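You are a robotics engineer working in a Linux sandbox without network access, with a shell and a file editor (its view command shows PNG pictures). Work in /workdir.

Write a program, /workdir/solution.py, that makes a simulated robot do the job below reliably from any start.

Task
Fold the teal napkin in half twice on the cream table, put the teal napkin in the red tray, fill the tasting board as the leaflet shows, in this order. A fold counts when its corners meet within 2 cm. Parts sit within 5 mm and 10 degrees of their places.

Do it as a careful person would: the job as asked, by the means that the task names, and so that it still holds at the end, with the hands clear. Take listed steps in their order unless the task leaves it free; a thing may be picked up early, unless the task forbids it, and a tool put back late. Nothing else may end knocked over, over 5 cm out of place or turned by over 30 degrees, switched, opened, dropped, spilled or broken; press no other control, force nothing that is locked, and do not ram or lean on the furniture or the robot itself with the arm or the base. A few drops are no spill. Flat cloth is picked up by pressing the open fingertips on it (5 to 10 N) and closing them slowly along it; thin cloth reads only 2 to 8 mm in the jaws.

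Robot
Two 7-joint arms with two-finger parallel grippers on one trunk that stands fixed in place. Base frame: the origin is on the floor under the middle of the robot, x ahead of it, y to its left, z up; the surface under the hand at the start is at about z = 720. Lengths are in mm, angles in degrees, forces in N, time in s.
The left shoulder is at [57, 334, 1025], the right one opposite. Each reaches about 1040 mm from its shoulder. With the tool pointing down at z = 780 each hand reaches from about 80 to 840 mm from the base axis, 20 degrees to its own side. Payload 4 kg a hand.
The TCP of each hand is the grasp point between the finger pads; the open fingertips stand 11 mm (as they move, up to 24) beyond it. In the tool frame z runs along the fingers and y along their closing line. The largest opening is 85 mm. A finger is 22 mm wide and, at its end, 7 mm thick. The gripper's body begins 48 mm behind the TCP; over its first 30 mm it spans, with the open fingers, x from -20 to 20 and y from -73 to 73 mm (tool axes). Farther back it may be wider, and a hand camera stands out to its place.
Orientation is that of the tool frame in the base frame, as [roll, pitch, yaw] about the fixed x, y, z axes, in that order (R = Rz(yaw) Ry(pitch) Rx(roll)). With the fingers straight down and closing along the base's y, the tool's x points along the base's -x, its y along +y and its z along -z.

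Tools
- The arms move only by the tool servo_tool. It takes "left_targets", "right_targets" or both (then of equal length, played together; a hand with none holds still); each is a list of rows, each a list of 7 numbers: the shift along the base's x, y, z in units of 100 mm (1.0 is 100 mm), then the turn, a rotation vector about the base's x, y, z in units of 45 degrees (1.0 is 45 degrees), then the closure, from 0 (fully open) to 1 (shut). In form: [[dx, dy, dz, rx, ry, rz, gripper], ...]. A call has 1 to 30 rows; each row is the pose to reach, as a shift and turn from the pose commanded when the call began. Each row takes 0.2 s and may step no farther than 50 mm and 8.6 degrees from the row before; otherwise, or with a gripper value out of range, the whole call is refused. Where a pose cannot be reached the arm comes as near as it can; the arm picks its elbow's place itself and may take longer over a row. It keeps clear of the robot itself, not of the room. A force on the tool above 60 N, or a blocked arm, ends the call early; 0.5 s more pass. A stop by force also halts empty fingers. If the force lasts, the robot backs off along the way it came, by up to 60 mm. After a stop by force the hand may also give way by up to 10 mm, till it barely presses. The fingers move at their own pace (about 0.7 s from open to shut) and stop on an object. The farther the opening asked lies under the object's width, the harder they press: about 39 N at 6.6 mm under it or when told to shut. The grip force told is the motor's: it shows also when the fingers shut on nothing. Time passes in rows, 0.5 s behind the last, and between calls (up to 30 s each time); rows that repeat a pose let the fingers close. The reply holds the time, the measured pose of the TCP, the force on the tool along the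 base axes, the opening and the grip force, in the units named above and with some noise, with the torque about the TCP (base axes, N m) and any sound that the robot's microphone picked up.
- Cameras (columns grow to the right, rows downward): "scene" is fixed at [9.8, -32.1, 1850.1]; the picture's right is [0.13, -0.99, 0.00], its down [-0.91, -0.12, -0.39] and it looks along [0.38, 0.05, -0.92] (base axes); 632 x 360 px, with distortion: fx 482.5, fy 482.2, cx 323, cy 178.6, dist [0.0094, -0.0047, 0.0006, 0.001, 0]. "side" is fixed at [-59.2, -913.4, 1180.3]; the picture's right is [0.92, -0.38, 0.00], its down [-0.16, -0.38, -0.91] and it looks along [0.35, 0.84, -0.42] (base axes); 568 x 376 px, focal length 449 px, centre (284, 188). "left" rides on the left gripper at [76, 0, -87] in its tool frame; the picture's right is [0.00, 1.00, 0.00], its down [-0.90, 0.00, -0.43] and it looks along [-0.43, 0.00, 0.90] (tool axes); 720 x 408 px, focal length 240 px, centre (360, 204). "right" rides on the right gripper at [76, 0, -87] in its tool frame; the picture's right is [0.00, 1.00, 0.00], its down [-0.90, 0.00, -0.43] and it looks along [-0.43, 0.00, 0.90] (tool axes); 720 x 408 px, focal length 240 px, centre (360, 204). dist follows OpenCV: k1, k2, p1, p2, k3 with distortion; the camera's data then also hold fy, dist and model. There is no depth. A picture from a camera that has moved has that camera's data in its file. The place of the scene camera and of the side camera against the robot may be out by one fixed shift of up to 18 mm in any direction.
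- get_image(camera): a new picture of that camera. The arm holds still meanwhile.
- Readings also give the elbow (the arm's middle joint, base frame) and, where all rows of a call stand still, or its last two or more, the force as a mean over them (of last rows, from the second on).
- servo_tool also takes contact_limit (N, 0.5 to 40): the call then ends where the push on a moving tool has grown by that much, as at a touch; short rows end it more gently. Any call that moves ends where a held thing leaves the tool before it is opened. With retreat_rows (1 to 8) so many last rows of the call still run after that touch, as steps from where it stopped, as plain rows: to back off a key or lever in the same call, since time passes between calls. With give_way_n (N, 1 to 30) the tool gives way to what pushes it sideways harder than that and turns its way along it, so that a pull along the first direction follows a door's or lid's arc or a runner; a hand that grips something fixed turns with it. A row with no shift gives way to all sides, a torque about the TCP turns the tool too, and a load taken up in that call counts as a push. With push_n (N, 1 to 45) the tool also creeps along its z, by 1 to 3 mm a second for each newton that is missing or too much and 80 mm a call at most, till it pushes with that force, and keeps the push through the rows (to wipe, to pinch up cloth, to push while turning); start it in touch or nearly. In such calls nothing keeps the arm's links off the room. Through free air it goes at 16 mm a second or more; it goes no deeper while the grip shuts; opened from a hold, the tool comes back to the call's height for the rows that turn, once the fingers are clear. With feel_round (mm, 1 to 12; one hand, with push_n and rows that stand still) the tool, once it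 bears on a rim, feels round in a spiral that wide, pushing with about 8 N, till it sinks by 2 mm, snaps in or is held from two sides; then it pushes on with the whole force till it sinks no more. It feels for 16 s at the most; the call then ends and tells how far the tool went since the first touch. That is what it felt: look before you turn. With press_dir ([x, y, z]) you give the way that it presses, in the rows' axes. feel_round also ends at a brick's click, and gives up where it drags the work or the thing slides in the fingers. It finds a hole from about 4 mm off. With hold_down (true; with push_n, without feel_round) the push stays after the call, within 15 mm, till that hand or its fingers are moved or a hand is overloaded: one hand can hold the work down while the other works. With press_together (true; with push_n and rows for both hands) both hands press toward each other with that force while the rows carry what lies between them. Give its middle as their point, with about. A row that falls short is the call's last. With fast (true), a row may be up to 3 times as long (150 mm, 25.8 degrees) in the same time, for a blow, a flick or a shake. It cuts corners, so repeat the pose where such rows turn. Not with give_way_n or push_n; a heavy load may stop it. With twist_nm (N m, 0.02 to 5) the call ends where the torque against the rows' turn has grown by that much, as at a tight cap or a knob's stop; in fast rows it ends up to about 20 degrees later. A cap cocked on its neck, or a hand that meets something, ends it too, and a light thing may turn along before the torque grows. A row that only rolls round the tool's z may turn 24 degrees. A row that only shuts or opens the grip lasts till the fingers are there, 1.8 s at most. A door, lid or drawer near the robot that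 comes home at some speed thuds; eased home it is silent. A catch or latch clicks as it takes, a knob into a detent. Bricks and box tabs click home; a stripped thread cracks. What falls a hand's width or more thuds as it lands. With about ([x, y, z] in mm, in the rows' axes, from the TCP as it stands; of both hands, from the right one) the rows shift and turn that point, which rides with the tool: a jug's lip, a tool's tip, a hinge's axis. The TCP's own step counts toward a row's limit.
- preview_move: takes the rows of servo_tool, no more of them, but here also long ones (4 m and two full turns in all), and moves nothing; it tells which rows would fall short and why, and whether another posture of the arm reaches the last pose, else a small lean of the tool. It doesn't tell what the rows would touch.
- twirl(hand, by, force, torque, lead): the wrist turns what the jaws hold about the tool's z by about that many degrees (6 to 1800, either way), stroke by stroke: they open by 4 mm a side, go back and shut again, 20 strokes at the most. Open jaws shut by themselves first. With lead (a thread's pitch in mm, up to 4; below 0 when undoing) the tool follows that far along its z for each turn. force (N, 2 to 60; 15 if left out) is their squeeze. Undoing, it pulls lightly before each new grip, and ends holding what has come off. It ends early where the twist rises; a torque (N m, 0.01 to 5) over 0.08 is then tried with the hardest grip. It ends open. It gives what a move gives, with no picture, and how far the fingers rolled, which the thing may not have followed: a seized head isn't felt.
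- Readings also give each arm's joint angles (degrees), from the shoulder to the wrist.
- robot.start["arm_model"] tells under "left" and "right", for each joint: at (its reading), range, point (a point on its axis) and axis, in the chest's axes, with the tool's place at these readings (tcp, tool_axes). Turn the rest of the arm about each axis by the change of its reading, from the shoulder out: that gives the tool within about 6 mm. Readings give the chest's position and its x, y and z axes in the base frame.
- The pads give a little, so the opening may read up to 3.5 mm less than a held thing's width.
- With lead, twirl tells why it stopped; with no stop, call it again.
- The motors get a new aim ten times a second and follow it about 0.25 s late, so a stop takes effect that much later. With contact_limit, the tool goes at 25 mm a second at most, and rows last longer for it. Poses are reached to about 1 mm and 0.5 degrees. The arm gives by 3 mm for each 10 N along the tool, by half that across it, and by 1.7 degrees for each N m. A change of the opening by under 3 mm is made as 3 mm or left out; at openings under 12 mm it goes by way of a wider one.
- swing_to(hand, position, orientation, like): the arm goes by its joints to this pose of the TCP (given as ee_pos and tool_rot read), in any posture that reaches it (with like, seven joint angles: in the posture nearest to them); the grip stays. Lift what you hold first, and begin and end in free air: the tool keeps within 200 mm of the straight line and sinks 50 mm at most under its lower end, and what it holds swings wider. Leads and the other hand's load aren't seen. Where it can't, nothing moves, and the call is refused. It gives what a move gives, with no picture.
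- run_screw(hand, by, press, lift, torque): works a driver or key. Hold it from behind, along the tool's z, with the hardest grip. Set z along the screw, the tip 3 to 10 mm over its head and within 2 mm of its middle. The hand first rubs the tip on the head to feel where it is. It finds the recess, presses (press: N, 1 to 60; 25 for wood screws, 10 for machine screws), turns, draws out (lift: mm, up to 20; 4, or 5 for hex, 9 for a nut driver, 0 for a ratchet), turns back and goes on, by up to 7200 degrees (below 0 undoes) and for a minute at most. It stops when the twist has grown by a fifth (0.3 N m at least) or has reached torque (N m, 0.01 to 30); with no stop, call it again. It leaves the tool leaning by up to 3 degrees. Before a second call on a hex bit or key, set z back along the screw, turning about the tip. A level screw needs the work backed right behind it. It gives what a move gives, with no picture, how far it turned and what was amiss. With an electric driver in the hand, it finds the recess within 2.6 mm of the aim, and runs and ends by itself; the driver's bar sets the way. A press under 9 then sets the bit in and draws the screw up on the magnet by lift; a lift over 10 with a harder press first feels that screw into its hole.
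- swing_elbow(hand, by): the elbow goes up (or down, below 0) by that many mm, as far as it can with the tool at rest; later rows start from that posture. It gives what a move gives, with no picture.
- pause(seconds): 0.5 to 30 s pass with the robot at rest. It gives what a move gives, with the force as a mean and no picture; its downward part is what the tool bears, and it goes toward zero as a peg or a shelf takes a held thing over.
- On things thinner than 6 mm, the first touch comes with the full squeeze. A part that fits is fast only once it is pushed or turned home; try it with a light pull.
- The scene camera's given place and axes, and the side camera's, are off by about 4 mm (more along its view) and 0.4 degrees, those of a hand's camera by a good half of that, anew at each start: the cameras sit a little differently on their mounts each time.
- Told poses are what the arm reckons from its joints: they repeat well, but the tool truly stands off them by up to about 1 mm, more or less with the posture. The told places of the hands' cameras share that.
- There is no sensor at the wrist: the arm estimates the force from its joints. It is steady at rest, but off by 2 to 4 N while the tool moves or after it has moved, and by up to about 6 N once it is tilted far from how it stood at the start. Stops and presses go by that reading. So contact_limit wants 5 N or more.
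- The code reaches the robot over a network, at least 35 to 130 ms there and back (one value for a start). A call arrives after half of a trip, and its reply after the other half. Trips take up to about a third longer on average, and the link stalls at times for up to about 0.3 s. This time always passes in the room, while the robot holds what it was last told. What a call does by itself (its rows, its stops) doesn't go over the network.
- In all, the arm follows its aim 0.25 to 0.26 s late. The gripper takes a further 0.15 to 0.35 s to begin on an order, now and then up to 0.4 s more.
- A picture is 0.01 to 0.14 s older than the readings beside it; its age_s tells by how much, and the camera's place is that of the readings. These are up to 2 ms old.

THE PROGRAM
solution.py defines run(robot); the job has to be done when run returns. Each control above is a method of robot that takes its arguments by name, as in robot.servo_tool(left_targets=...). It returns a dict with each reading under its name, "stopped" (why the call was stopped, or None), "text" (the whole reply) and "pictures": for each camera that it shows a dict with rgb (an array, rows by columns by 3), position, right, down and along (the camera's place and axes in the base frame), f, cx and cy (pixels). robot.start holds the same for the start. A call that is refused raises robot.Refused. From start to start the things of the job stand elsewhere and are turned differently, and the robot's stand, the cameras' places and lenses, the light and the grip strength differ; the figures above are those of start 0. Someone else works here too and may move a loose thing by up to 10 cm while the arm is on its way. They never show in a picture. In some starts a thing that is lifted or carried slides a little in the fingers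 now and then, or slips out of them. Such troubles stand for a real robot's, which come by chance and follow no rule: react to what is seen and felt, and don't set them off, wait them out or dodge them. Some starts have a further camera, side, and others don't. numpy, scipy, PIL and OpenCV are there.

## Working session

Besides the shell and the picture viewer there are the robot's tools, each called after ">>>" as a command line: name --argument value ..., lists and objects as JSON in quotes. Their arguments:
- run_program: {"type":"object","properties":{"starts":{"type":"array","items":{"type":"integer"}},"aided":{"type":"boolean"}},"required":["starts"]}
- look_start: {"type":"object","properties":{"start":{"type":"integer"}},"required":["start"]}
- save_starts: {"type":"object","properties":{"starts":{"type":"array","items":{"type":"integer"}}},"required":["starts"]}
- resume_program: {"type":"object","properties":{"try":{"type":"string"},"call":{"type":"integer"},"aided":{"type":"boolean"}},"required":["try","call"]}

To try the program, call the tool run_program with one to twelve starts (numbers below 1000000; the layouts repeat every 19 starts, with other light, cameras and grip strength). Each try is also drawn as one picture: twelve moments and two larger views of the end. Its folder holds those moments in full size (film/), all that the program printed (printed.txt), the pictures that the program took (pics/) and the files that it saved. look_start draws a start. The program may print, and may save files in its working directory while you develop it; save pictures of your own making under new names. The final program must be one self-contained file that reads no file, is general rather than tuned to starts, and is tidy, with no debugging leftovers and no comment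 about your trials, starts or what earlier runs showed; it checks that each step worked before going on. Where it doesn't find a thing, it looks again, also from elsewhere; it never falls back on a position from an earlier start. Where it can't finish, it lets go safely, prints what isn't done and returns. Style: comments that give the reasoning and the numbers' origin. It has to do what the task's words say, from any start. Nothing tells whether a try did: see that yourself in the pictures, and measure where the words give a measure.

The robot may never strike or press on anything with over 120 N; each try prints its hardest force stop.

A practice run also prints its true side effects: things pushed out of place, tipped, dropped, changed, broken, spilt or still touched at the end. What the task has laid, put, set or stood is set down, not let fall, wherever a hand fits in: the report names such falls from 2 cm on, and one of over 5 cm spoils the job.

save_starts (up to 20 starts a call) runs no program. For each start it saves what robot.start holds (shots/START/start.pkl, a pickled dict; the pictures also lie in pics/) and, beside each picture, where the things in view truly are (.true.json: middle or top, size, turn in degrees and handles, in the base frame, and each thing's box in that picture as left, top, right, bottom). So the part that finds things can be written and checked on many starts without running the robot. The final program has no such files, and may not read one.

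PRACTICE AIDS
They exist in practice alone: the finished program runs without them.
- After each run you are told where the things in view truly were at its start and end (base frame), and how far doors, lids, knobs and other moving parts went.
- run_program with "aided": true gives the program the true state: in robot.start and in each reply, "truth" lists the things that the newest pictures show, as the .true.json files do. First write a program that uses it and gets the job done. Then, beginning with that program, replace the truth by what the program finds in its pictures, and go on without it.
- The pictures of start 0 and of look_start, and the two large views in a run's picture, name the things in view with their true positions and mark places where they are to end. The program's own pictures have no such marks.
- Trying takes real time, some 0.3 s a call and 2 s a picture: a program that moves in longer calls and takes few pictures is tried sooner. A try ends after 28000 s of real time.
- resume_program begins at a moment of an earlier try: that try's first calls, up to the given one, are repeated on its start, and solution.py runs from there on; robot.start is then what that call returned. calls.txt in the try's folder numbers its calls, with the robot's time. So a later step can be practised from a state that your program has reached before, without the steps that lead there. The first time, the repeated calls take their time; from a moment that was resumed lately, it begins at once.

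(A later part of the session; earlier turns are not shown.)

>>> run_program --starts '[114,115,116,117,118,119,120,121,122,123,124,125]' --aided true

```text
start 114: the program ran to its end; ended at 383 s after 166 calls; force stops 0; side effects: none; picture: runs/077_start114/film.png
truly, at the start (base frame, mm): teal napkin middle [493.0, -135.0, 740.0], its own corners [[496.0, -26.0, 721.0], [551.0, -143.0, 739.0], [553.0, -195.0, 721.0], [437.0, -162.0, 721.0]], 21% lying open; cream table top [505.0, -100.0, 720.0], turned -90.0 degrees; red tray top [384.0, -403.0, 724.0], turned -84.0 degrees; vanilla taster middle [428.0, 224.0, 750.0], turned 161.0 degrees; wafer roll middle [557.0, 357.0, 762.0], turned -95.0 degrees; gelato spoon middle [546.0, 237.0, 771.0], turned -95.0 degrees; strawberry taster middle [460.0, 83.0, 750.0], turned -44.0 degrees; wafer roll middle [553.0, 317.0, 762.0], turned -95.0 degrees; gelato spoon middle [543.0, 197.0, 771.0], turned -95.0 degrees; chocolate taster middle [465.0, 393.0, 750.0], turned 99.0 degrees; wafer roll middle [550.0, 277.0, 762.0], turned -95.0 degrees; gelato spoon middle [539.0, 157.0, 771.0], turned -95.0 degrees; table number middle [536.0, 118.0, 771.0], turned -95.0 degrees; garnish rack middle [546.0, 237.0, 734.0], turned -95.0 degrees; tasting leaflet middle [699.0, 310.0, 853.0], turned -90.0 degrees; tasting board middle [330.0, 225.0, 730.0], turned -90.0 degrees
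truly, at the end (base frame, mm): teal napkin middle [458.0, -168.0, 722.0], its own corners [[323.0, -325.0, 723.0], [300.0, -23.0, 722.0], [608.0, -12.0, 726.0], [608.0, -315.0, 724.0]], 93% lying open; cream table top [505.0, -100.0, 720.0], turned -90.0 degrees; red tray top [384.0, -553.0, 724.0], turned -84.0 degrees; vanilla taster middle [428.0, 224.0, 750.0], turned 161.0 degrees; wafer roll middle [557.0, 357.0, 762.0], turned -95.0 degrees; gelato spoon middle [546.0, 237.0, 771.0], turned -95.0 degrees; strawberry taster middle [460.0, 83.0, 750.0], turned -44.0 degrees; wafer roll middle [553.0, 317.0, 762.0], turned -95.0 degrees; gelato spoon middle [543.0, 197.0, 771.0], turned -95.0 degrees; chocolate taster middle [465.0, 393.0, 750.0], turned 99.0 degrees; wafer roll middle [550.0, 277.0, 762.0], turned -95.0 degrees; gelato spoon middle [539.0, 157.0, 771.0], turned -95.0 degrees; table number middle [536.0, 118.0, 771.0], turned -95.0 degrees; tasting board middle [330.0, 225.0, 730.0], turned -90.0 degrees; garnish rack middle [546.0, 237.0, 734.0], turned -95.0 degrees; tasting leaflet middle [699.0, 310.0, 853.0], turned -90.0 degrees

start 115: the program ran to its end; ended at 366 s after 163 calls; force stops 0; side effects: none; picture: runs/077_start115/film.png
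truly, at the start (base frame, mm): teal napkin middle [507.0, -193.0, 739.0], its own corners [[541.0, -91.0, 721.0], [561.0, -199.0, 721.0], [555.0, -270.0, 724.0], [454.0, -186.0, 720.0]], 20% lying open; cream table top [655.0, -150.0, 720.0], turned -90.0 degrees; red tray top [736.0, -493.0, 724.0], turned -129.0 degrees; vanilla taster middle [578.0, 171.0, 750.0], turned 170.0 degrees; wafer roll middle [680.0, 295.0, 762.0], turned -90.0 degrees; gelato spoon middle [680.0, 175.0, 771.0], turned -90.0 degrees; strawberry taster middle [688.0, -39.0, 750.0], turned -178.0 degrees; wafer roll middle [680.0, 255.0, 762.0], turned -90.0 degrees; gelato spoon middle [680.0, 135.0, 771.0], turned -90.0 degrees; chocolate taster middle [565.0, -16.0, 750.0], turned -111.0 degrees; wafer roll middle [680.0, 215.0, 762.0], turned -90.0 degrees; gelato spoon middle [680.0, 95.0, 771.0], turned -90.0 degrees; table number middle [680.0, 55.0, 771.0], turned -90.0 degrees; tasting board middle [480.0, 175.0, 730.0], turned -90.0 degrees; garnish rack middle [680.0, 175.0, 734.0], turned -90.0 degrees; tasting leaflet middle [849.0, 208.0, 853.0], turned -89.0 degrees
truly, at the end (base frame, mm): teal napkin middle [525.0, -187.0, 722.0], its own corners [[373.0, -77.0, 721.0], [674.0, -49.0, 722.0], [670.0, -353.0, 723.0], [385.0, -318.0, 730.0]], 85% lying open; cream table top [655.0, -150.0, 720.0], turned -90.0 degrees; red tray top [567.0, -594.0, 724.0], turned -129.0 degrees; vanilla taster middle [578.0, 171.0, 750.0], turned 170.0 degrees; wafer roll middle [680.0, 295.0, 762.0], turned -90.0 degrees; gelato spoon middle [680.0, 175.0, 771.0], turned -90.0 degrees; strawberry taster middle [601.0, 355.0, 750.0], turned -115.0 degrees; wafer roll middle [680.0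, 255.0, 762.0], turned -90.0 degrees; gelato spoon middle [680.0, 135.0, 771.0], turned -90.0 degrees; chocolate taster middle [589.0, 265.0, 750.0], turned -156.0 degrees; wafer roll middle [680.0, 215.0, 762.0], turned -90.0 degrees; gelato spoon middle [680.0, 95.0, 771.0], turned -90.0 degrees; table number middle [680.0, 55.0, 771.0], turned -90.0 degrees; tasting board middle [480.0, 175.0, 730.0], turned -90.0 degrees

start 116: the program ran to its end; ended at 469 s after 207 calls; force stops 0; side effects: none; picture: runs/077_start116/film.png
truly, at the start (base frame, mm): teal napkin middle [542.0, -59.0, 744.0], its own corners [[565.0, 52.0, 721.0], [595.0, -68.0, 721.0], [599.0, -140.0, 721.0], [452.0, -46.0, 721.0]], 22% lying open; cream table top [655.0, -50.0, 720.0], turned -90.0 degrees; red tray top [677.0, -361.0, 724.0], turned -80.0 degrees; vanilla taster middle [579.0, 274.0, 750.0], turned -81.0 degrees; wafer roll middle [697.0, 405.0, 762.0], turned -91.0 degrees; gelato spoon middle [695.0, 285.0, 771.0], turned -91.0 degrees; strawberry taster middle [594.0, 84.0, 750.0], turned -123.0 degrees; wafer roll middle [697.0, 365.0, 762.0], turned -91.0 degrees; gelato spoon middle [694.0, 245.0, 771.0], turned -91.0 degrees; chocolate taster middle [579.0, 384.0, 750.0], turned -68.0 degrees; wafer roll middle [696.0, 325.0, 762.0], turned -91.0 degrees; gelato spoon middle [693.0, 205.0, 771.0], turned -91.0 degrees; table number middle [693.0, 165.0, 771.0], turned -91.0 degrees; tasting board middle [480.0, 275.0, 730.0], turned -90.0 degrees; garnish rack middle [695.0, 285.0, 734.0], turned -91.0 degrees; red tray middle [677.0, -361.0, 730.0], turned -80.0 degrees
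truly, at the end (base frame, mm): teal napkin middle [476.0, -69.0, 723.0], its own corners [[408.0, -145.0, 721.0], [402.0, -143.0, 728.0], [400.0, -144.0, 727.0], [400.0, -140.0, 725.0]], 26% lying open; cream table top [655.0, -50.0, 720.0], turned -90.0 degrees; red tray top [569.0, -460.0, 724.0], turned -80.0 degrees; vanilla taster middle [579.0, 274.0, 750.0], turned -81.0 degrees; wafer roll middle [697.0, 405.0, 762.0], turned -91.0 degrees; gelato spoon middle [695.0, 285.0, 771.0], turned -91.0 degrees; strawberry taster middle [620.0, 464.0, 750.0], turned -125.0 degrees; wafer roll middle [697.0, 365.0, 762.0], turned -91.0 degrees; gelato spoon middle [694.0, 245.0, 771.0], turned -91.0 degrees; chocolate taster middle [579.0, 384.0, 750.0], turned -68.0 degrees; wafer roll middle [696.0, 325.0, 762.0], turned -91.0 degrees; gelato spoon middle [693.0, 205.0, 771.0], turned -91.0 degrees; table number middle [693.0, 165.0, 771.0], turned -91.0 degrees; tasting board middle [480.0, 275.0, 730.0], turned -90.0 degrees; red tray middle [569.0, -460.0, 730.0], turned -80.0 degrees

start 117: the program ran to its end; ended at 363 s after 157 calls; force stops 0; side effects: none; picture: runs/077_start117/film.png
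truly, at the start (base frame, mm): teal napkin middle [469.0, -175.0, 739.0], its own corners [[497.0, -67.0, 723.0], [520.0, -173.0, 721.0], [522.0, -272.0, 721.0], [367.0, -143.0, 721.0]], 25% lying open; cream table top [505.0, -100.0, 720.0], turned -90.0 degrees; red tray top [440.0, -415.0, 724.0], turned -104.0 degrees; vanilla taster middle [439.0, 100.0, 750.0], turned -82.0 degrees; wafer roll middle [549.0, 326.0, 762.0], turned -88.0 degrees; gelato spoon middle [553.0, 206.0, 771.0], turned -88.0 degrees; strawberry taster middle [582.0, -15.0, 750.0], turned -145.0 degrees; wafer roll middle [551.0, 286.0, 762.0], turned -88.0 degrees; gelato spoon middle [554.0, 166.0, 771.0], turned -88.0 degrees; chocolate taster middle [407.0, 409.0, 750.0], turned -86.0 degrees; wafer roll middle [552.0, 246.0, 762.0], turned -88.0 degrees; gelato spoon middle [556.0, 126.0, 771.0], turned -88.0 degrees; table number middle [557.0, 86.0, 771.0], turned -88.0 degrees; tasting leaflet middle [699.0, 294.0, 853.0], turned -91.0 degrees; garnish rack middle [553.0, 206.0, 734.0], turned -88.0 degrees; tasting board middle [330.0, 225.0, 730.0], turned -90.0 degrees
truly, at the end (base frame, mm): teal napkin middle [442.0, -141.0, 721.0], its own corners [[591.0, -308.0, 726.0], [281.0, -283.0, 721.0], [296.0, 17.0, 727.0], [594.0, 0.0, 733.0]], 97% lying open; cream table top [505.0, -100.0, 720.0], turned -90.0 degrees; red tray top [443.0, -546.0, 724.0], turned -104.0 degrees; vanilla taster middle [439.0, 100.0, 750.0], turned -82.0 degrees; wafer roll middle [549.0, 326.0, 762.0], turned -88.0 degrees; gelato spoon middle [553.0, 206.0, 771.0], turned -88.0 degrees; strawberry taster middle [460.0, 185.0, 750.0], turned -179.0 degrees; wafer roll middle [551.0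, 286.0, 762.0], turned -88.0 degrees; gelato spoon middle [554.0, 166.0, 771.0], turned -88.0 degrees; chocolate taster middle [407.0, 409.0, 750.0], turned -86.0 degrees; wafer roll middle [552.0, 246.0, 762.0], turned -88.0 degrees; gelato spoon middle [556.0, 126.0, 771.0], turned -88.0 degrees; table number middle [557.0, 86.0, 771.0], turned -88.0 degrees; tasting board middle [330.0, 225.0, 730.0], turned -90.0 degrees; garnish rack middle [553.0, 206.0, 734.0], turned -88.0 degrees; tasting leaflet middle [699.0, 294.0, 853.0], turned -91.0 degrees

start 118: the program ran to its end; ended at 409 s after 180 calls; force stops 0; side effects: none; picture: runs/077_start118/film.png
truly, at the start (base frame, mm): teal napkin middle [445.0, -61.0, 741.0], its own corners [[471.0, 35.0, 724.0], [496.0, -65.0, 721.0], [480.0, -162.0, 721.0], [361.0, -45.0, 721.0]], 24% lying open; cream table top [555.0, 0.0, 720.0], turned -90.0 degrees; red tray top [434.0, -349.0, 724.0], turned -116.0 degrees; vanilla taster middle [483.0, 348.0, 750.0], turned -89.0 degrees; wafer roll middle [597.0, 360.0, 762.0], turned -88.0 degrees; gelato spoon middle [601.0, 240.0, 771.0], turned -88.0 degrees; strawberry taster middle [472.0, 147.0, 750.0], turned 139.0 degrees; wafer roll middle [598.0, 320.0, 762.0], turned -88.0 degrees; gelato spoon middle [602.0, 200.0, 771.0], turned -88.0 degrees; chocolate taster middle [569.0, 456.0, 750.0], turned -1.0 degrees; wafer roll middle [600.0, 280.0, 762.0], turned -88.0 degrees; gelato spoon middle [604.0, 160.0, 771.0], turned -88.0 degrees; table number middle [605.0, 120.0, 771.0], turned -88.0 degrees; tasting board middle [380.0, 325.0, 730.0], turned -90.0 degrees; tasting leaflet middle [749.0, 410.0, 853.0], turned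 -90.0 degrees; garnish rack middle [601.0, 240.0, 734.0], turned -88.0 degrees
truly, at the end (base frame, mm): teal napkin middle [445.0, -116.0, 722.0], its own corners [[293.0, 31.0, 726.0], [591.0, 34.0, 741.0], [591.0, -273.0, 726.0], [292.0, -261.0, 725.0]], 95% lying open; cream table top [555.0, 0.0, 720.0], turned -90.0 degrees; red tray top [432.0, -477.0, 724.0], turned -115.0 degrees; vanilla taster middle [483.0, 348.0, 750.0], turned -89.0 degrees; wafer roll middle [597.0, 360.0, 762.0], turned -88.0 degrees; gelato spoon middle [601.0, 240.0, 771.0], turned -88.0 degrees; strawberry taster middle [472.0, 147.0, 750.0], turned 139.0 degrees; wafer roll middle [598.0, 320.0, 762.0], turned -88.0 degrees; gelato spoon middle [602.0, 200.0, 771.0], turned -88.0 degrees; chocolate taster middle [569.0, 456.0, 750.0], turned -1.0 degrees; wafer roll middle [600.0, 280.0, 762.0], turned -88.0 degrees; gelato spoon middle [604.0, 160.0, 771.0], turned -88.0 degrees; table number middle [605.0, 120.0, 771.0], turned -88.0 degrees; tasting board middle [380.0, 325.0, 730.0], turned -90.0 degrees; garnish rack middle [601.0, 240.0, 734.0], turned -88.0 degrees

start 119: the program ran to its end; ended at 602 s after 256 calls; force stops 0; side effects: none; picture: runs/077_start119/film.png
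truly, at the start (base frame, mm): teal napkin middle [542.0, -125.0, 739.0], its own corners [[556.0, -10.0, 721.0], [589.0, -93.0, 721.0], [606.0, -191.0, 728.0], [436.0, -125.0, 723.0]], 23% lying open; cream table top [555.0, -50.0, 720.0], turned -90.0 degrees; red tray top [421.0, -356.0, 724.0], turned -77.0 degrees; vanilla taster middle [495.0, 397.0, 750.0], turned 45.0 degrees; wafer roll middle [604.0, 402.0, 762.0], turned -94.0 degrees; gelato spoon middle [595.0, 282.0, 771.0], turned -94.0 degrees; strawberry taster middle [423.0, 85.0, 750.0], turned -46.0 degrees; wafer roll middle [601.0, 362.0, 762.0], turned -94.0 degrees; gelato spoon middle [593.0, 242.0, 771.0], turned -94.0 degrees; chocolate taster middle [507.0, 251.0, 750.0], turned -51.0 degrees; wafer roll middle [598.0, 322.0, 762.0], turned -94.0 degrees; gelato spoon middle [590.0, 202.0, 771.0], turned -94.0 degrees; table number middle [587.0, 162.0, 771.0], turned -94.0 degrees; garnish rack middle [595.0, 282.0, 734.0], turned -94.0 degrees; tasting board middle [380.0, 275.0, 730.0], turned -90.0 degrees; tasting leaflet middle [749.0, 360.0, 853.0], turned -90.0 degrees
truly, at the end (base frame, mm): teal napkin middle [451.0, -107.0, 725.0], its own corners [[372.0, -178.0, 721.0], [375.0, -160.0, 732.0], [364.0, -157.0, 723.0], [367.0, -173.0, 724.0]], 26% lying open; cream table top [555.0, -50.0, 720.0], turned -90.0 degrees; red tray top [419.0, -475.0, 724.0], turned -76.0 degrees; vanilla taster middle [495.0, 397.0, 750.0], turned 45.0 degrees; wafer roll middle [604.0, 402.0, 762.0], turned -94.0 degrees; gelato spoon middle [595.0, 282.0, 771.0], turned -94.0 degrees; strawberry taster middle [420.0, 464.0, 750.0], turned -42.0 degrees; wafer roll middle [601.0, 362.0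, 762.0], turned -94.0 degrees; gelato spoon middle [593.0, 242.0, 771.0], turned -94.0 degrees; chocolate taster middle [507.0, 251.0, 750.0], turned -51.0 degrees; wafer roll middle [598.0, 322.0, 762.0], turned -94.0 degrees; gelato spoon middle [590.0, 202.0, 771.0], turned -94.0 degrees; table number middle [587.0, 162.0, 771.0], turned -94.0 degrees; tasting board middle [380.0, 275.0, 730.0], turned -90.0 degrees; garnish rack middle [595.0, 282.0, 734.0], turned -94.0 degrees; red tray middle [419.0, -475.0, 730.0], turned -76.0 degrees

start 120: the program ran to its end; ended at 350 s after 161 calls; force stops 0; side effects: none; picture: runs/077_start120/film.png
truly, at the start (base frame, mm): teal napkin middle [512.0, -32.0, 739.0], its own corners [[510.0, 83.0, 721.0], [570.0, -5.0, 721.0], [580.0, -88.0, 737.0], [467.0, -85.0, 721.0]], 23% lying open; cream table top [555.0, 0.0, 720.0], turned -90.0 degrees; red tray top [623.0, -353.0, 724.0], turned -94.0 degrees; vanilla taster middle [476.0, 358.0, 750.0], turned 22.0 degrees; wafer roll middle [582.0, 487.0, 762.0], turned -84.0 degrees; gelato spoon middle [595.0, 368.0, 771.0], turned -84.0 degrees; strawberry taster middle [643.0, 97.0, 750.0], turned -72.0 degrees; wafer roll middle [586.0, 448.0, 762.0], turned -84.0 degrees; gelato spoon middle [599.0, 328.0, 771.0], turned -84.0 degrees; chocolate taster middle [529.0, 142.0, 750.0], turned -161.0 degrees; wafer roll middle [590.0, 408.0, 762.0], turned -84.0 degrees; gelato spoon middle [603.0, 288.0, 771.0], turned -84.0 degrees; table number middle [607.0, 249.0, 771.0], turned -84.0 degrees; tasting leaflet middle [748.0, 409.0, 853.0], turned -90.0 degrees; garnish rack middle [595.0, 368.0, 734.0], turned -84.0 degrees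; tasting board middle [380.0, 325.0, 730.0], turned -90.0 degrees
truly, at the end (base frame, mm): teal napkin middle [467.0, -2.0, 721.0], its own corners [[327.0, 166.0, 721.0], [302.0, -146.0, 721.0], [610.0, -160.0, 729.0], [630.0, 144.0, 721.0]], 98% lying open; cream table top [555.0, 0.0, 720.0], turned -90.0 degrees; red tray top [575.0, -414.0, 724.0], turned -95.0 degrees; vanilla taster middle [476.0, 358.0, 750.0], turned 22.0 degrees; wafer roll middle [582.0, 487.0, 762.0], turned -84.0 degrees; gelato spoon middle [595.0, 368.0, 771.0], turned -84.0 degrees; strawberry taster middle [492.0, 454.0, 750.0], turned -64.0 degrees; wafer roll middle [586.0, 448.0, 762.0], turned -84.0 degrees; gelato spoon middle [599.0, 328.0, 771.0], turned -84.0 degrees; chocolate taster middle [504.0, 266.0, 750.0], turned 162.0 degrees; wafer roll middle [590.0, 408.0, 762.0], turned -84.0 degrees; gelato spoon middle [603.0, 288.0, 771.0], turned -84.0 degrees; table number middle [607.0, 249.0, 771.0], turned -84.0 degrees; tasting board middle [380.0, 325.0, 730.0], turned -90.0 degrees; garnish rack middle [595.0, 368.0, 734.0], turned -84.0 degrees

start 121: the program ran to its end; ended at 362 s after 161 calls; force stops 0; side effects: none; picture: runs/077_start121/film.png
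truly, at the start (base frame, mm): teal napkin middle [458.0, -115.0, 739.0], its own corners [[509.0, -18.0, 721.0], [508.0, -132.0, 721.0], [484.0, -206.0, 722.0], [391.0, -106.0, 721.0]], 20% lying open; cream table top [555.0, -50.0, 720.0], turned -90.0 degrees; red tray top [553.0, -381.0, 724.0], turned -125.0 degrees; vanilla taster middle [553.0, 89.0, 750.0], turned -26.0 degrees; wafer roll middle [587.0, 403.0, 762.0], turned -92.0 degrees; gelato spoon middle [583.0, 283.0, 771.0], turned -92.0 degrees; strawberry taster middle [484.0, 229.0, 750.0], turned 124.0 degrees; wafer roll middle [586.0, 363.0, 762.0], turned -92.0 degrees; gelato spoon middle [582.0, 243.0, 771.0], turned -92.0 degrees; chocolate taster middle [479.0, 314.0, 750.0], turned 39.0 degrees; wafer roll middle [584.0, 323.0, 762.0], turned -92.0 degrees; gelato spoon middle [580.0, 203.0, 771.0], turned -92.0 degrees; table number middle [579.0, 163.0, 771.0], turned -92.0 degrees; tasting board middle [380.0, 275.0, 730.0], turned -90.0 degrees; garnish rack middle [583.0, 283.0, 734.0], turned -92.0 degrees; tasting leaflet middle [729.0, 333.0, 853.0], turned -89.0 degrees
truly, at the end (base frame, mm): teal napkin middle [468.0, -153.0, 722.0], its own corners [[616.0, -318.0, 727.0], [313.0, -293.0, 721.0], [318.0, -45.0, 721.0], [617.0, -14.0, 728.0]], 86% lying open; cream table top [555.0, -50.0, 720.0], turned -90.0 degrees; red tray top [555.0, -543.0, 724.0], turned -126.0 degrees; vanilla taster middle [553.0, 89.0, 750.0], turned -26.0 degrees; wafer roll middle [587.0, 403.0, 762.0], turned -92.0 degrees; gelato spoon middle [583.0, 283.0, 771.0], turned -92.0 degrees; strawberry taster middle [484.0, 229.0, 750.0], turned 124.0 degrees; wafer roll middle [586.0, 363.0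, 762.0], turned -92.0 degrees; gelato spoon middle [582.0, 243.0, 771.0], turned -92.0 degrees; chocolate taster middle [479.0, 314.0, 750.0], turned 39.0 degrees; wafer roll middle [584.0, 323.0, 762.0], turned -92.0 degrees; gelato spoon middle [580.0, 203.0, 771.0], turned -92.0 degrees; table number middle [579.0, 163.0, 771.0], turned -92.0 degrees; tasting board middle [380.0, 275.0, 730.0], turned -90.0 degrees; garnish rack middle [583.0, 283.0, 734.0], turned -92.0 degrees

start 122: the program ran to its end; ended at 369 s after 159 calls; force stops 0; side effects: none; picture: runs/077_start122/film.png
truly, at the start (base frame, mm): teal napkin middle [394.0, -148.0, 742.0], its own corners [[457.0, -63.0, 721.0], [450.0, -171.0, 724.0], [417.0, -238.0, 721.0], [328.0, -117.0, 721.0]], 23% lying open; cream table top [505.0, -100.0, 720.0], turned -90.0 degrees; red tray top [481.0, -381.0, 724.0], turned -81.0 degrees; vanilla taster middle [403.0, 419.0, 750.0], turned -80.0 degrees; wafer roll middle [536.0, 368.0, 762.0], turned -92.0 degrees; gelato spoon middle [533.0, 248.0, 771.0], turned -92.0 degrees; strawberry taster middle [500.0, 51.0, 750.0], turned -150.0 degrees; wafer roll middle [535.0, 328.0, 762.0], turned -92.0 degrees; gelato spoon middle [531.0, 208.0, 771.0], turned -92.0 degrees; chocolate taster middle [425.0, 99.0, 750.0], turned 90.0 degrees; wafer roll middle [534.0, 288.0, 762.0], turned -92.0 degrees; gelato spoon middle [530.0, 168.0, 771.0], turned -92.0 degrees; table number middle [529.0, 128.0, 771.0], turned -92.0 degrees; tasting leaflet middle [683.0, 290.0, 853.0], turned -89.0 degrees; garnish rack middle [533.0, 248.0, 734.0], turned -92.0 degrees; tasting board middle [330.0, 225.0, 730.0], turned -90.0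 degrees
truly, at the end (base frame, mm): teal napkin middle [502.0, -209.0, 726.0], its own corners [[659.0, -292.0, 721.0], [366.0, -356.0, 721.0], [359.0, -47.0, 721.0], [646.0, -105.0, 729.0]], 79% lying open; cream table top [505.0, -100.0, 720.0], turned -90.0 degrees; red tray top [482.0, -580.0, 724.0], turned -81.0 degrees; vanilla taster middle [403.0, 419.0, 750.0], turned -80.0 degrees; wafer roll middle [536.0, 368.0, 762.0], turned -92.0 degrees; gelato spoon middle [533.0, 248.0, 771.0], turned -92.0 degrees; strawberry taster middle [500.0, 51.0, 750.0], turned -150.0 degrees; wafer roll middle [535.0, 328.0, 762.0], turned -92.0 degrees; gelato spoon middle [531.0, 208.0, 771.0], turned -92.0 degrees; chocolate taster middle [425.0, 99.0, 750.0], turned 90.0 degrees; wafer roll middle [534.0, 288.0, 762.0], turned -92.0 degrees; gelato spoon middle [530.0, 168.0, 771.0], turned -92.0 degrees; table number middle [529.0, 128.0, 771.0], turned -92.0 degrees; tasting board middle [330.0, 225.0, 730.0], turned -90.0 degrees; garnish rack middle [533.0, 248.0, 734.0], turned -92.0 degrees; tasting leaflet middle [683.0, 290.0, 853.0], turned -89.0 degrees

start 123: the program ran to its end; ended at 603 s after 263 calls; force stops 0; side effects: none; picture: runs/077_start123/film.png
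truly, at the start (base frame, mm): teal napkin middle [564.0, -63.0, 738.0], its own corners [[582.0, 50.0, 721.0], [622.0, -64.0, 721.0], [626.0, -127.0, 726.0], [488.0, -85.0, 721.0]], 24% lying open; cream table top [655.0, 0.0, 720.0], turned -90.0 degrees; red tray top [573.0, -335.0, 724.0], turned -121.0 degrees; vanilla taster middle [674.0, 479.0, 750.0], turned 94.0 degrees; wafer roll middle [686.0, 402.0, 762.0], turned -85.0 degrees; gelato spoon middle [696.0, 282.0, 771.0], turned -85.0 degrees; strawberry taster middle [552.0, 82.0, 750.0], turned -87.0 degrees; wafer roll middle [689.0, 362.0, 762.0], turned -85.0 degrees; gelato spoon middle [699.0, 243.0, 771.0], turned -85.0 degrees; chocolate taster middle [575.0, 420.0, 750.0], turned -98.0 degrees; wafer roll middle [693.0, 322.0, 762.0], turned -85.0 degrees; gelato spoon middle [702.0, 203.0, 771.0], turned -85.0 degrees; table number middle [706.0, 163.0, 771.0], turned -85.0 degrees; tasting board middle [480.0, 325.0, 730.0], turned -90.0 degrees; tasting leaflet middle [849.0, 410.0, 853.0], turned -90.0 degrees; garnish rack middle [696.0, 282.0, 734.0], turned -85.0 degrees
truly, at the end (base frame, mm): teal napkin middle [472.0, -93.0, 725.0], its own corners [[413.0, -178.0, 721.0], [394.0, -172.0, 721.0], [360.0, -73.0, 723.0], [383.0, -93.0, 721.0]], 28% lying open; cream table top [655.0, 0.0, 720.0], turned -90.0 degrees; red tray top [565.0, -477.0, 724.0], turned -122.0 degrees; vanilla taster middle [674.0, 479.0, 750.0], turned 94.0 degrees; wafer roll middle [686.0, 402.0, 762.0], turned -85.0 degrees; gelato spoon middle [696.0, 282.0, 771.0], turned -85.0 degrees; strawberry taster middle [590.0, 225.0, 750.0], turned -91.0 degrees; wafer roll middle [689.0, 362.0, 762.0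], turned -85.0 degrees; gelato spoon middle [699.0, 243.0, 771.0], turned -85.0 degrees; chocolate taster middle [575.0, 420.0, 750.0], turned -98.0 degrees; wafer roll middle [693.0, 322.0, 762.0], turned -85.0 degrees; gelato spoon middle [702.0, 203.0, 771.0], turned -85.0 degrees; table number middle [706.0, 163.0, 771.0], turned -85.0 degrees; tasting board middle [480.0, 325.0, 730.0], turned -90.0 degrees; red tray middle [565.0, -477.0, 730.0], turned -122.0 degrees

start 124: the program ran to its end; ended at 547 s after 219 calls; force stops 0; side effects: none; picture: runs/077_start124/film.png
truly, at the start (base frame, mm): teal napkin middle [588.0, -138.0, 740.0], its own corners [[598.0, -18.0, 721.0], [652.0, -113.0, 721.0], [630.0, -250.0, 741.0], [494.0, -143.0, 721.0]], 24% lying open; cream table top [655.0, -50.0, 720.0], turned -90.0 degrees; red tray top [741.0, -284.0, 724.0], turned -93.0 degrees; vanilla taster middle [618.0, 370.0, 750.0], turned -86.0 degrees; wafer roll middle [659.0, 298.0, 762.0], turned -85.0 degrees; gelato spoon middle [669.0, 179.0, 771.0], turned -85.0 degrees; strawberry taster middle [494.0, 73.0, 750.0], turned -112.0 degrees; wafer roll middle [662.0, 259.0, 762.0], turned -85.0 degrees; gelato spoon middle [672.0, 139.0, 771.0], turned -85.0 degrees; chocolate taster middle [573.0, 85.0, 750.0], turned 101.0 degrees; wafer roll middle [666.0, 219.0, 762.0], turned -85.0 degrees; gelato spoon middle [676.0, 99.0, 771.0], turned -85.0 degrees; table number middle [679.0, 59.0, 771.0], turned -85.0 degrees; tasting board middle [480.0, 275.0, 730.0], turned -90.0 degrees; garnish rack middle [669.0, 179.0, 734.0], turned -85.0 degrees; tasting leaflet middle [834.0, 370.0, 853.0], turned -90.0 degrees
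truly, at the end (base frame, mm): teal napkin middle [533.0, -185.0, 723.0], its own corners [[392.0, -347.0, 721.0], [695.0, -315.0, 721.0], [672.0, -33.0, 721.0], [377.0, -96.0, 727.0]], 86% lying open; cream table top [655.0, -50.0, 720.0], turned -90.0 degrees; red tray top [572.0, -553.0, 724.0], turned -93.0 degrees; vanilla taster middle [618.0, 370.0, 750.0], turned -86.0 degrees; wafer roll middle [659.0, 298.0, 762.0], turned -85.0 degrees; gelato spoon middle [669.0, 179.0, 771.0], turned -85.0 degrees; strawberry taster middle [494.0, 73.0, 750.0], turned -112.0 degrees; wafer roll middle [662.0, 259.0, 762.0], turned -85.0 degrees; gelato spoon middle [672.0, 139.0, 771.0], turned -85.0 degrees; chocolate taster middle [573.0, 85.0, 750.0], turned 101.0 degrees; wafer roll middle [666.0, 219.0, 762.0], turned -85.0 degrees; gelato spoon middle [676.0, 99.0, 771.0], turned -85.0 degrees; table number middle [679.0, 59.0, 771.0], turned -85.0 degrees; tasting board middle [480.0, 275.0, 730.0], turned -90.0 degrees

start 125: the program ran to its end; ended at 627 s after 268 calls; force stops 0; side effects: none; picture: runs/077_start125/film.png
truly, at the start (base frame, mm): teal napkin middle [522.0, -92.0, 739.0], its own corners [[496.0, 5.0, 721.0], [572.0, -63.0, 721.0], [594.0, -140.0, 736.0], [468.0, -116.0, 721.0]], 21% lying open; cream table top [605.0, -50.0, 720.0], turned -90.0 degrees; red tray top [601.0, -329.0, 724.0], turned -79.0 degrees; vanilla taster middle [541.0, 295.0, 750.0], turned -118.0 degrees; wafer roll middle [657.0, 334.0, 762.0], turned -99.0 degrees; gelato spoon middle [637.0, 216.0, 771.0], turned -99.0 degrees; strawberry taster middle [506.0, 104.0, 750.0], turned -111.0 degrees; wafer roll middle [650.0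, 295.0, 762.0], turned -99.0 degrees; gelato spoon middle [631.0, 177.0, 771.0], turned -99.0 degrees; chocolate taster middle [577.0, 471.0, 750.0], turned -80.0 degrees; wafer roll middle [644.0, 255.0, 762.0], turned -99.0 degrees; gelato spoon middle [624.0, 137.0, 771.0], turned -99.0 degrees; table number middle [618.0, 98.0, 771.0], turned -99.0 degrees; tasting board middle [430.0, 275.0, 730.0], turned -90.0 degrees; garnish rack middle [637.0, 216.0, 734.0], turned -99.0 degrees; red tray middle [601.0, -329.0, 730.0], turned -79.0 degrees
truly, at the end (base frame, mm): teal napkin middle [449.0, -152.0, 724.0], its own corners [[422.0, -249.0, 721.0], [396.0, -239.0, 731.0], [394.0, -241.0, 728.0], [396.0, -240.0, 727.0]], 26% lying open; cream table top [605.0, -50.0, 720.0], turned -90.0 degrees; red tray top [562.0, -528.0, 724.0], turned -79.0 degrees; vanilla taster middle [541.0, 295.0, 750.0], turned -118.0 degrees; wafer roll middle [657.0, 334.0, 762.0], turned -99.0 degrees; gelato spoon middle [637.0, 216.0, 771.0], turned -99.0 degrees; strawberry taster middle [506.0, 104.0, 750.0], turned -111.0 degrees; wafer roll middle [650.0, 295.0, 762.0], turned -99.0 degrees; gelato spoon middle [631.0, 177.0, 771.0], turned -99.0 degrees; chocolate taster middle [577.0, 471.0, 750.0], turned -80.0 degrees; wafer roll middle [644.0, 255.0, 762.0], turned -99.0 degrees; gelato spoon middle [624.0, 137.0, 771.0], turned -99.0 degrees; table number middle [618.0, 98.0, 771.0], turned -99.0 degrees; tasting board middle [430.0, 275.0, 730.0], turned -90.0 degrees; red tray middle [562.0, -528.0, 730.0], turned -79.0 degrees; garnish rack middle [637.0, 216.0, 734.0], turned -99.0 degrees
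```

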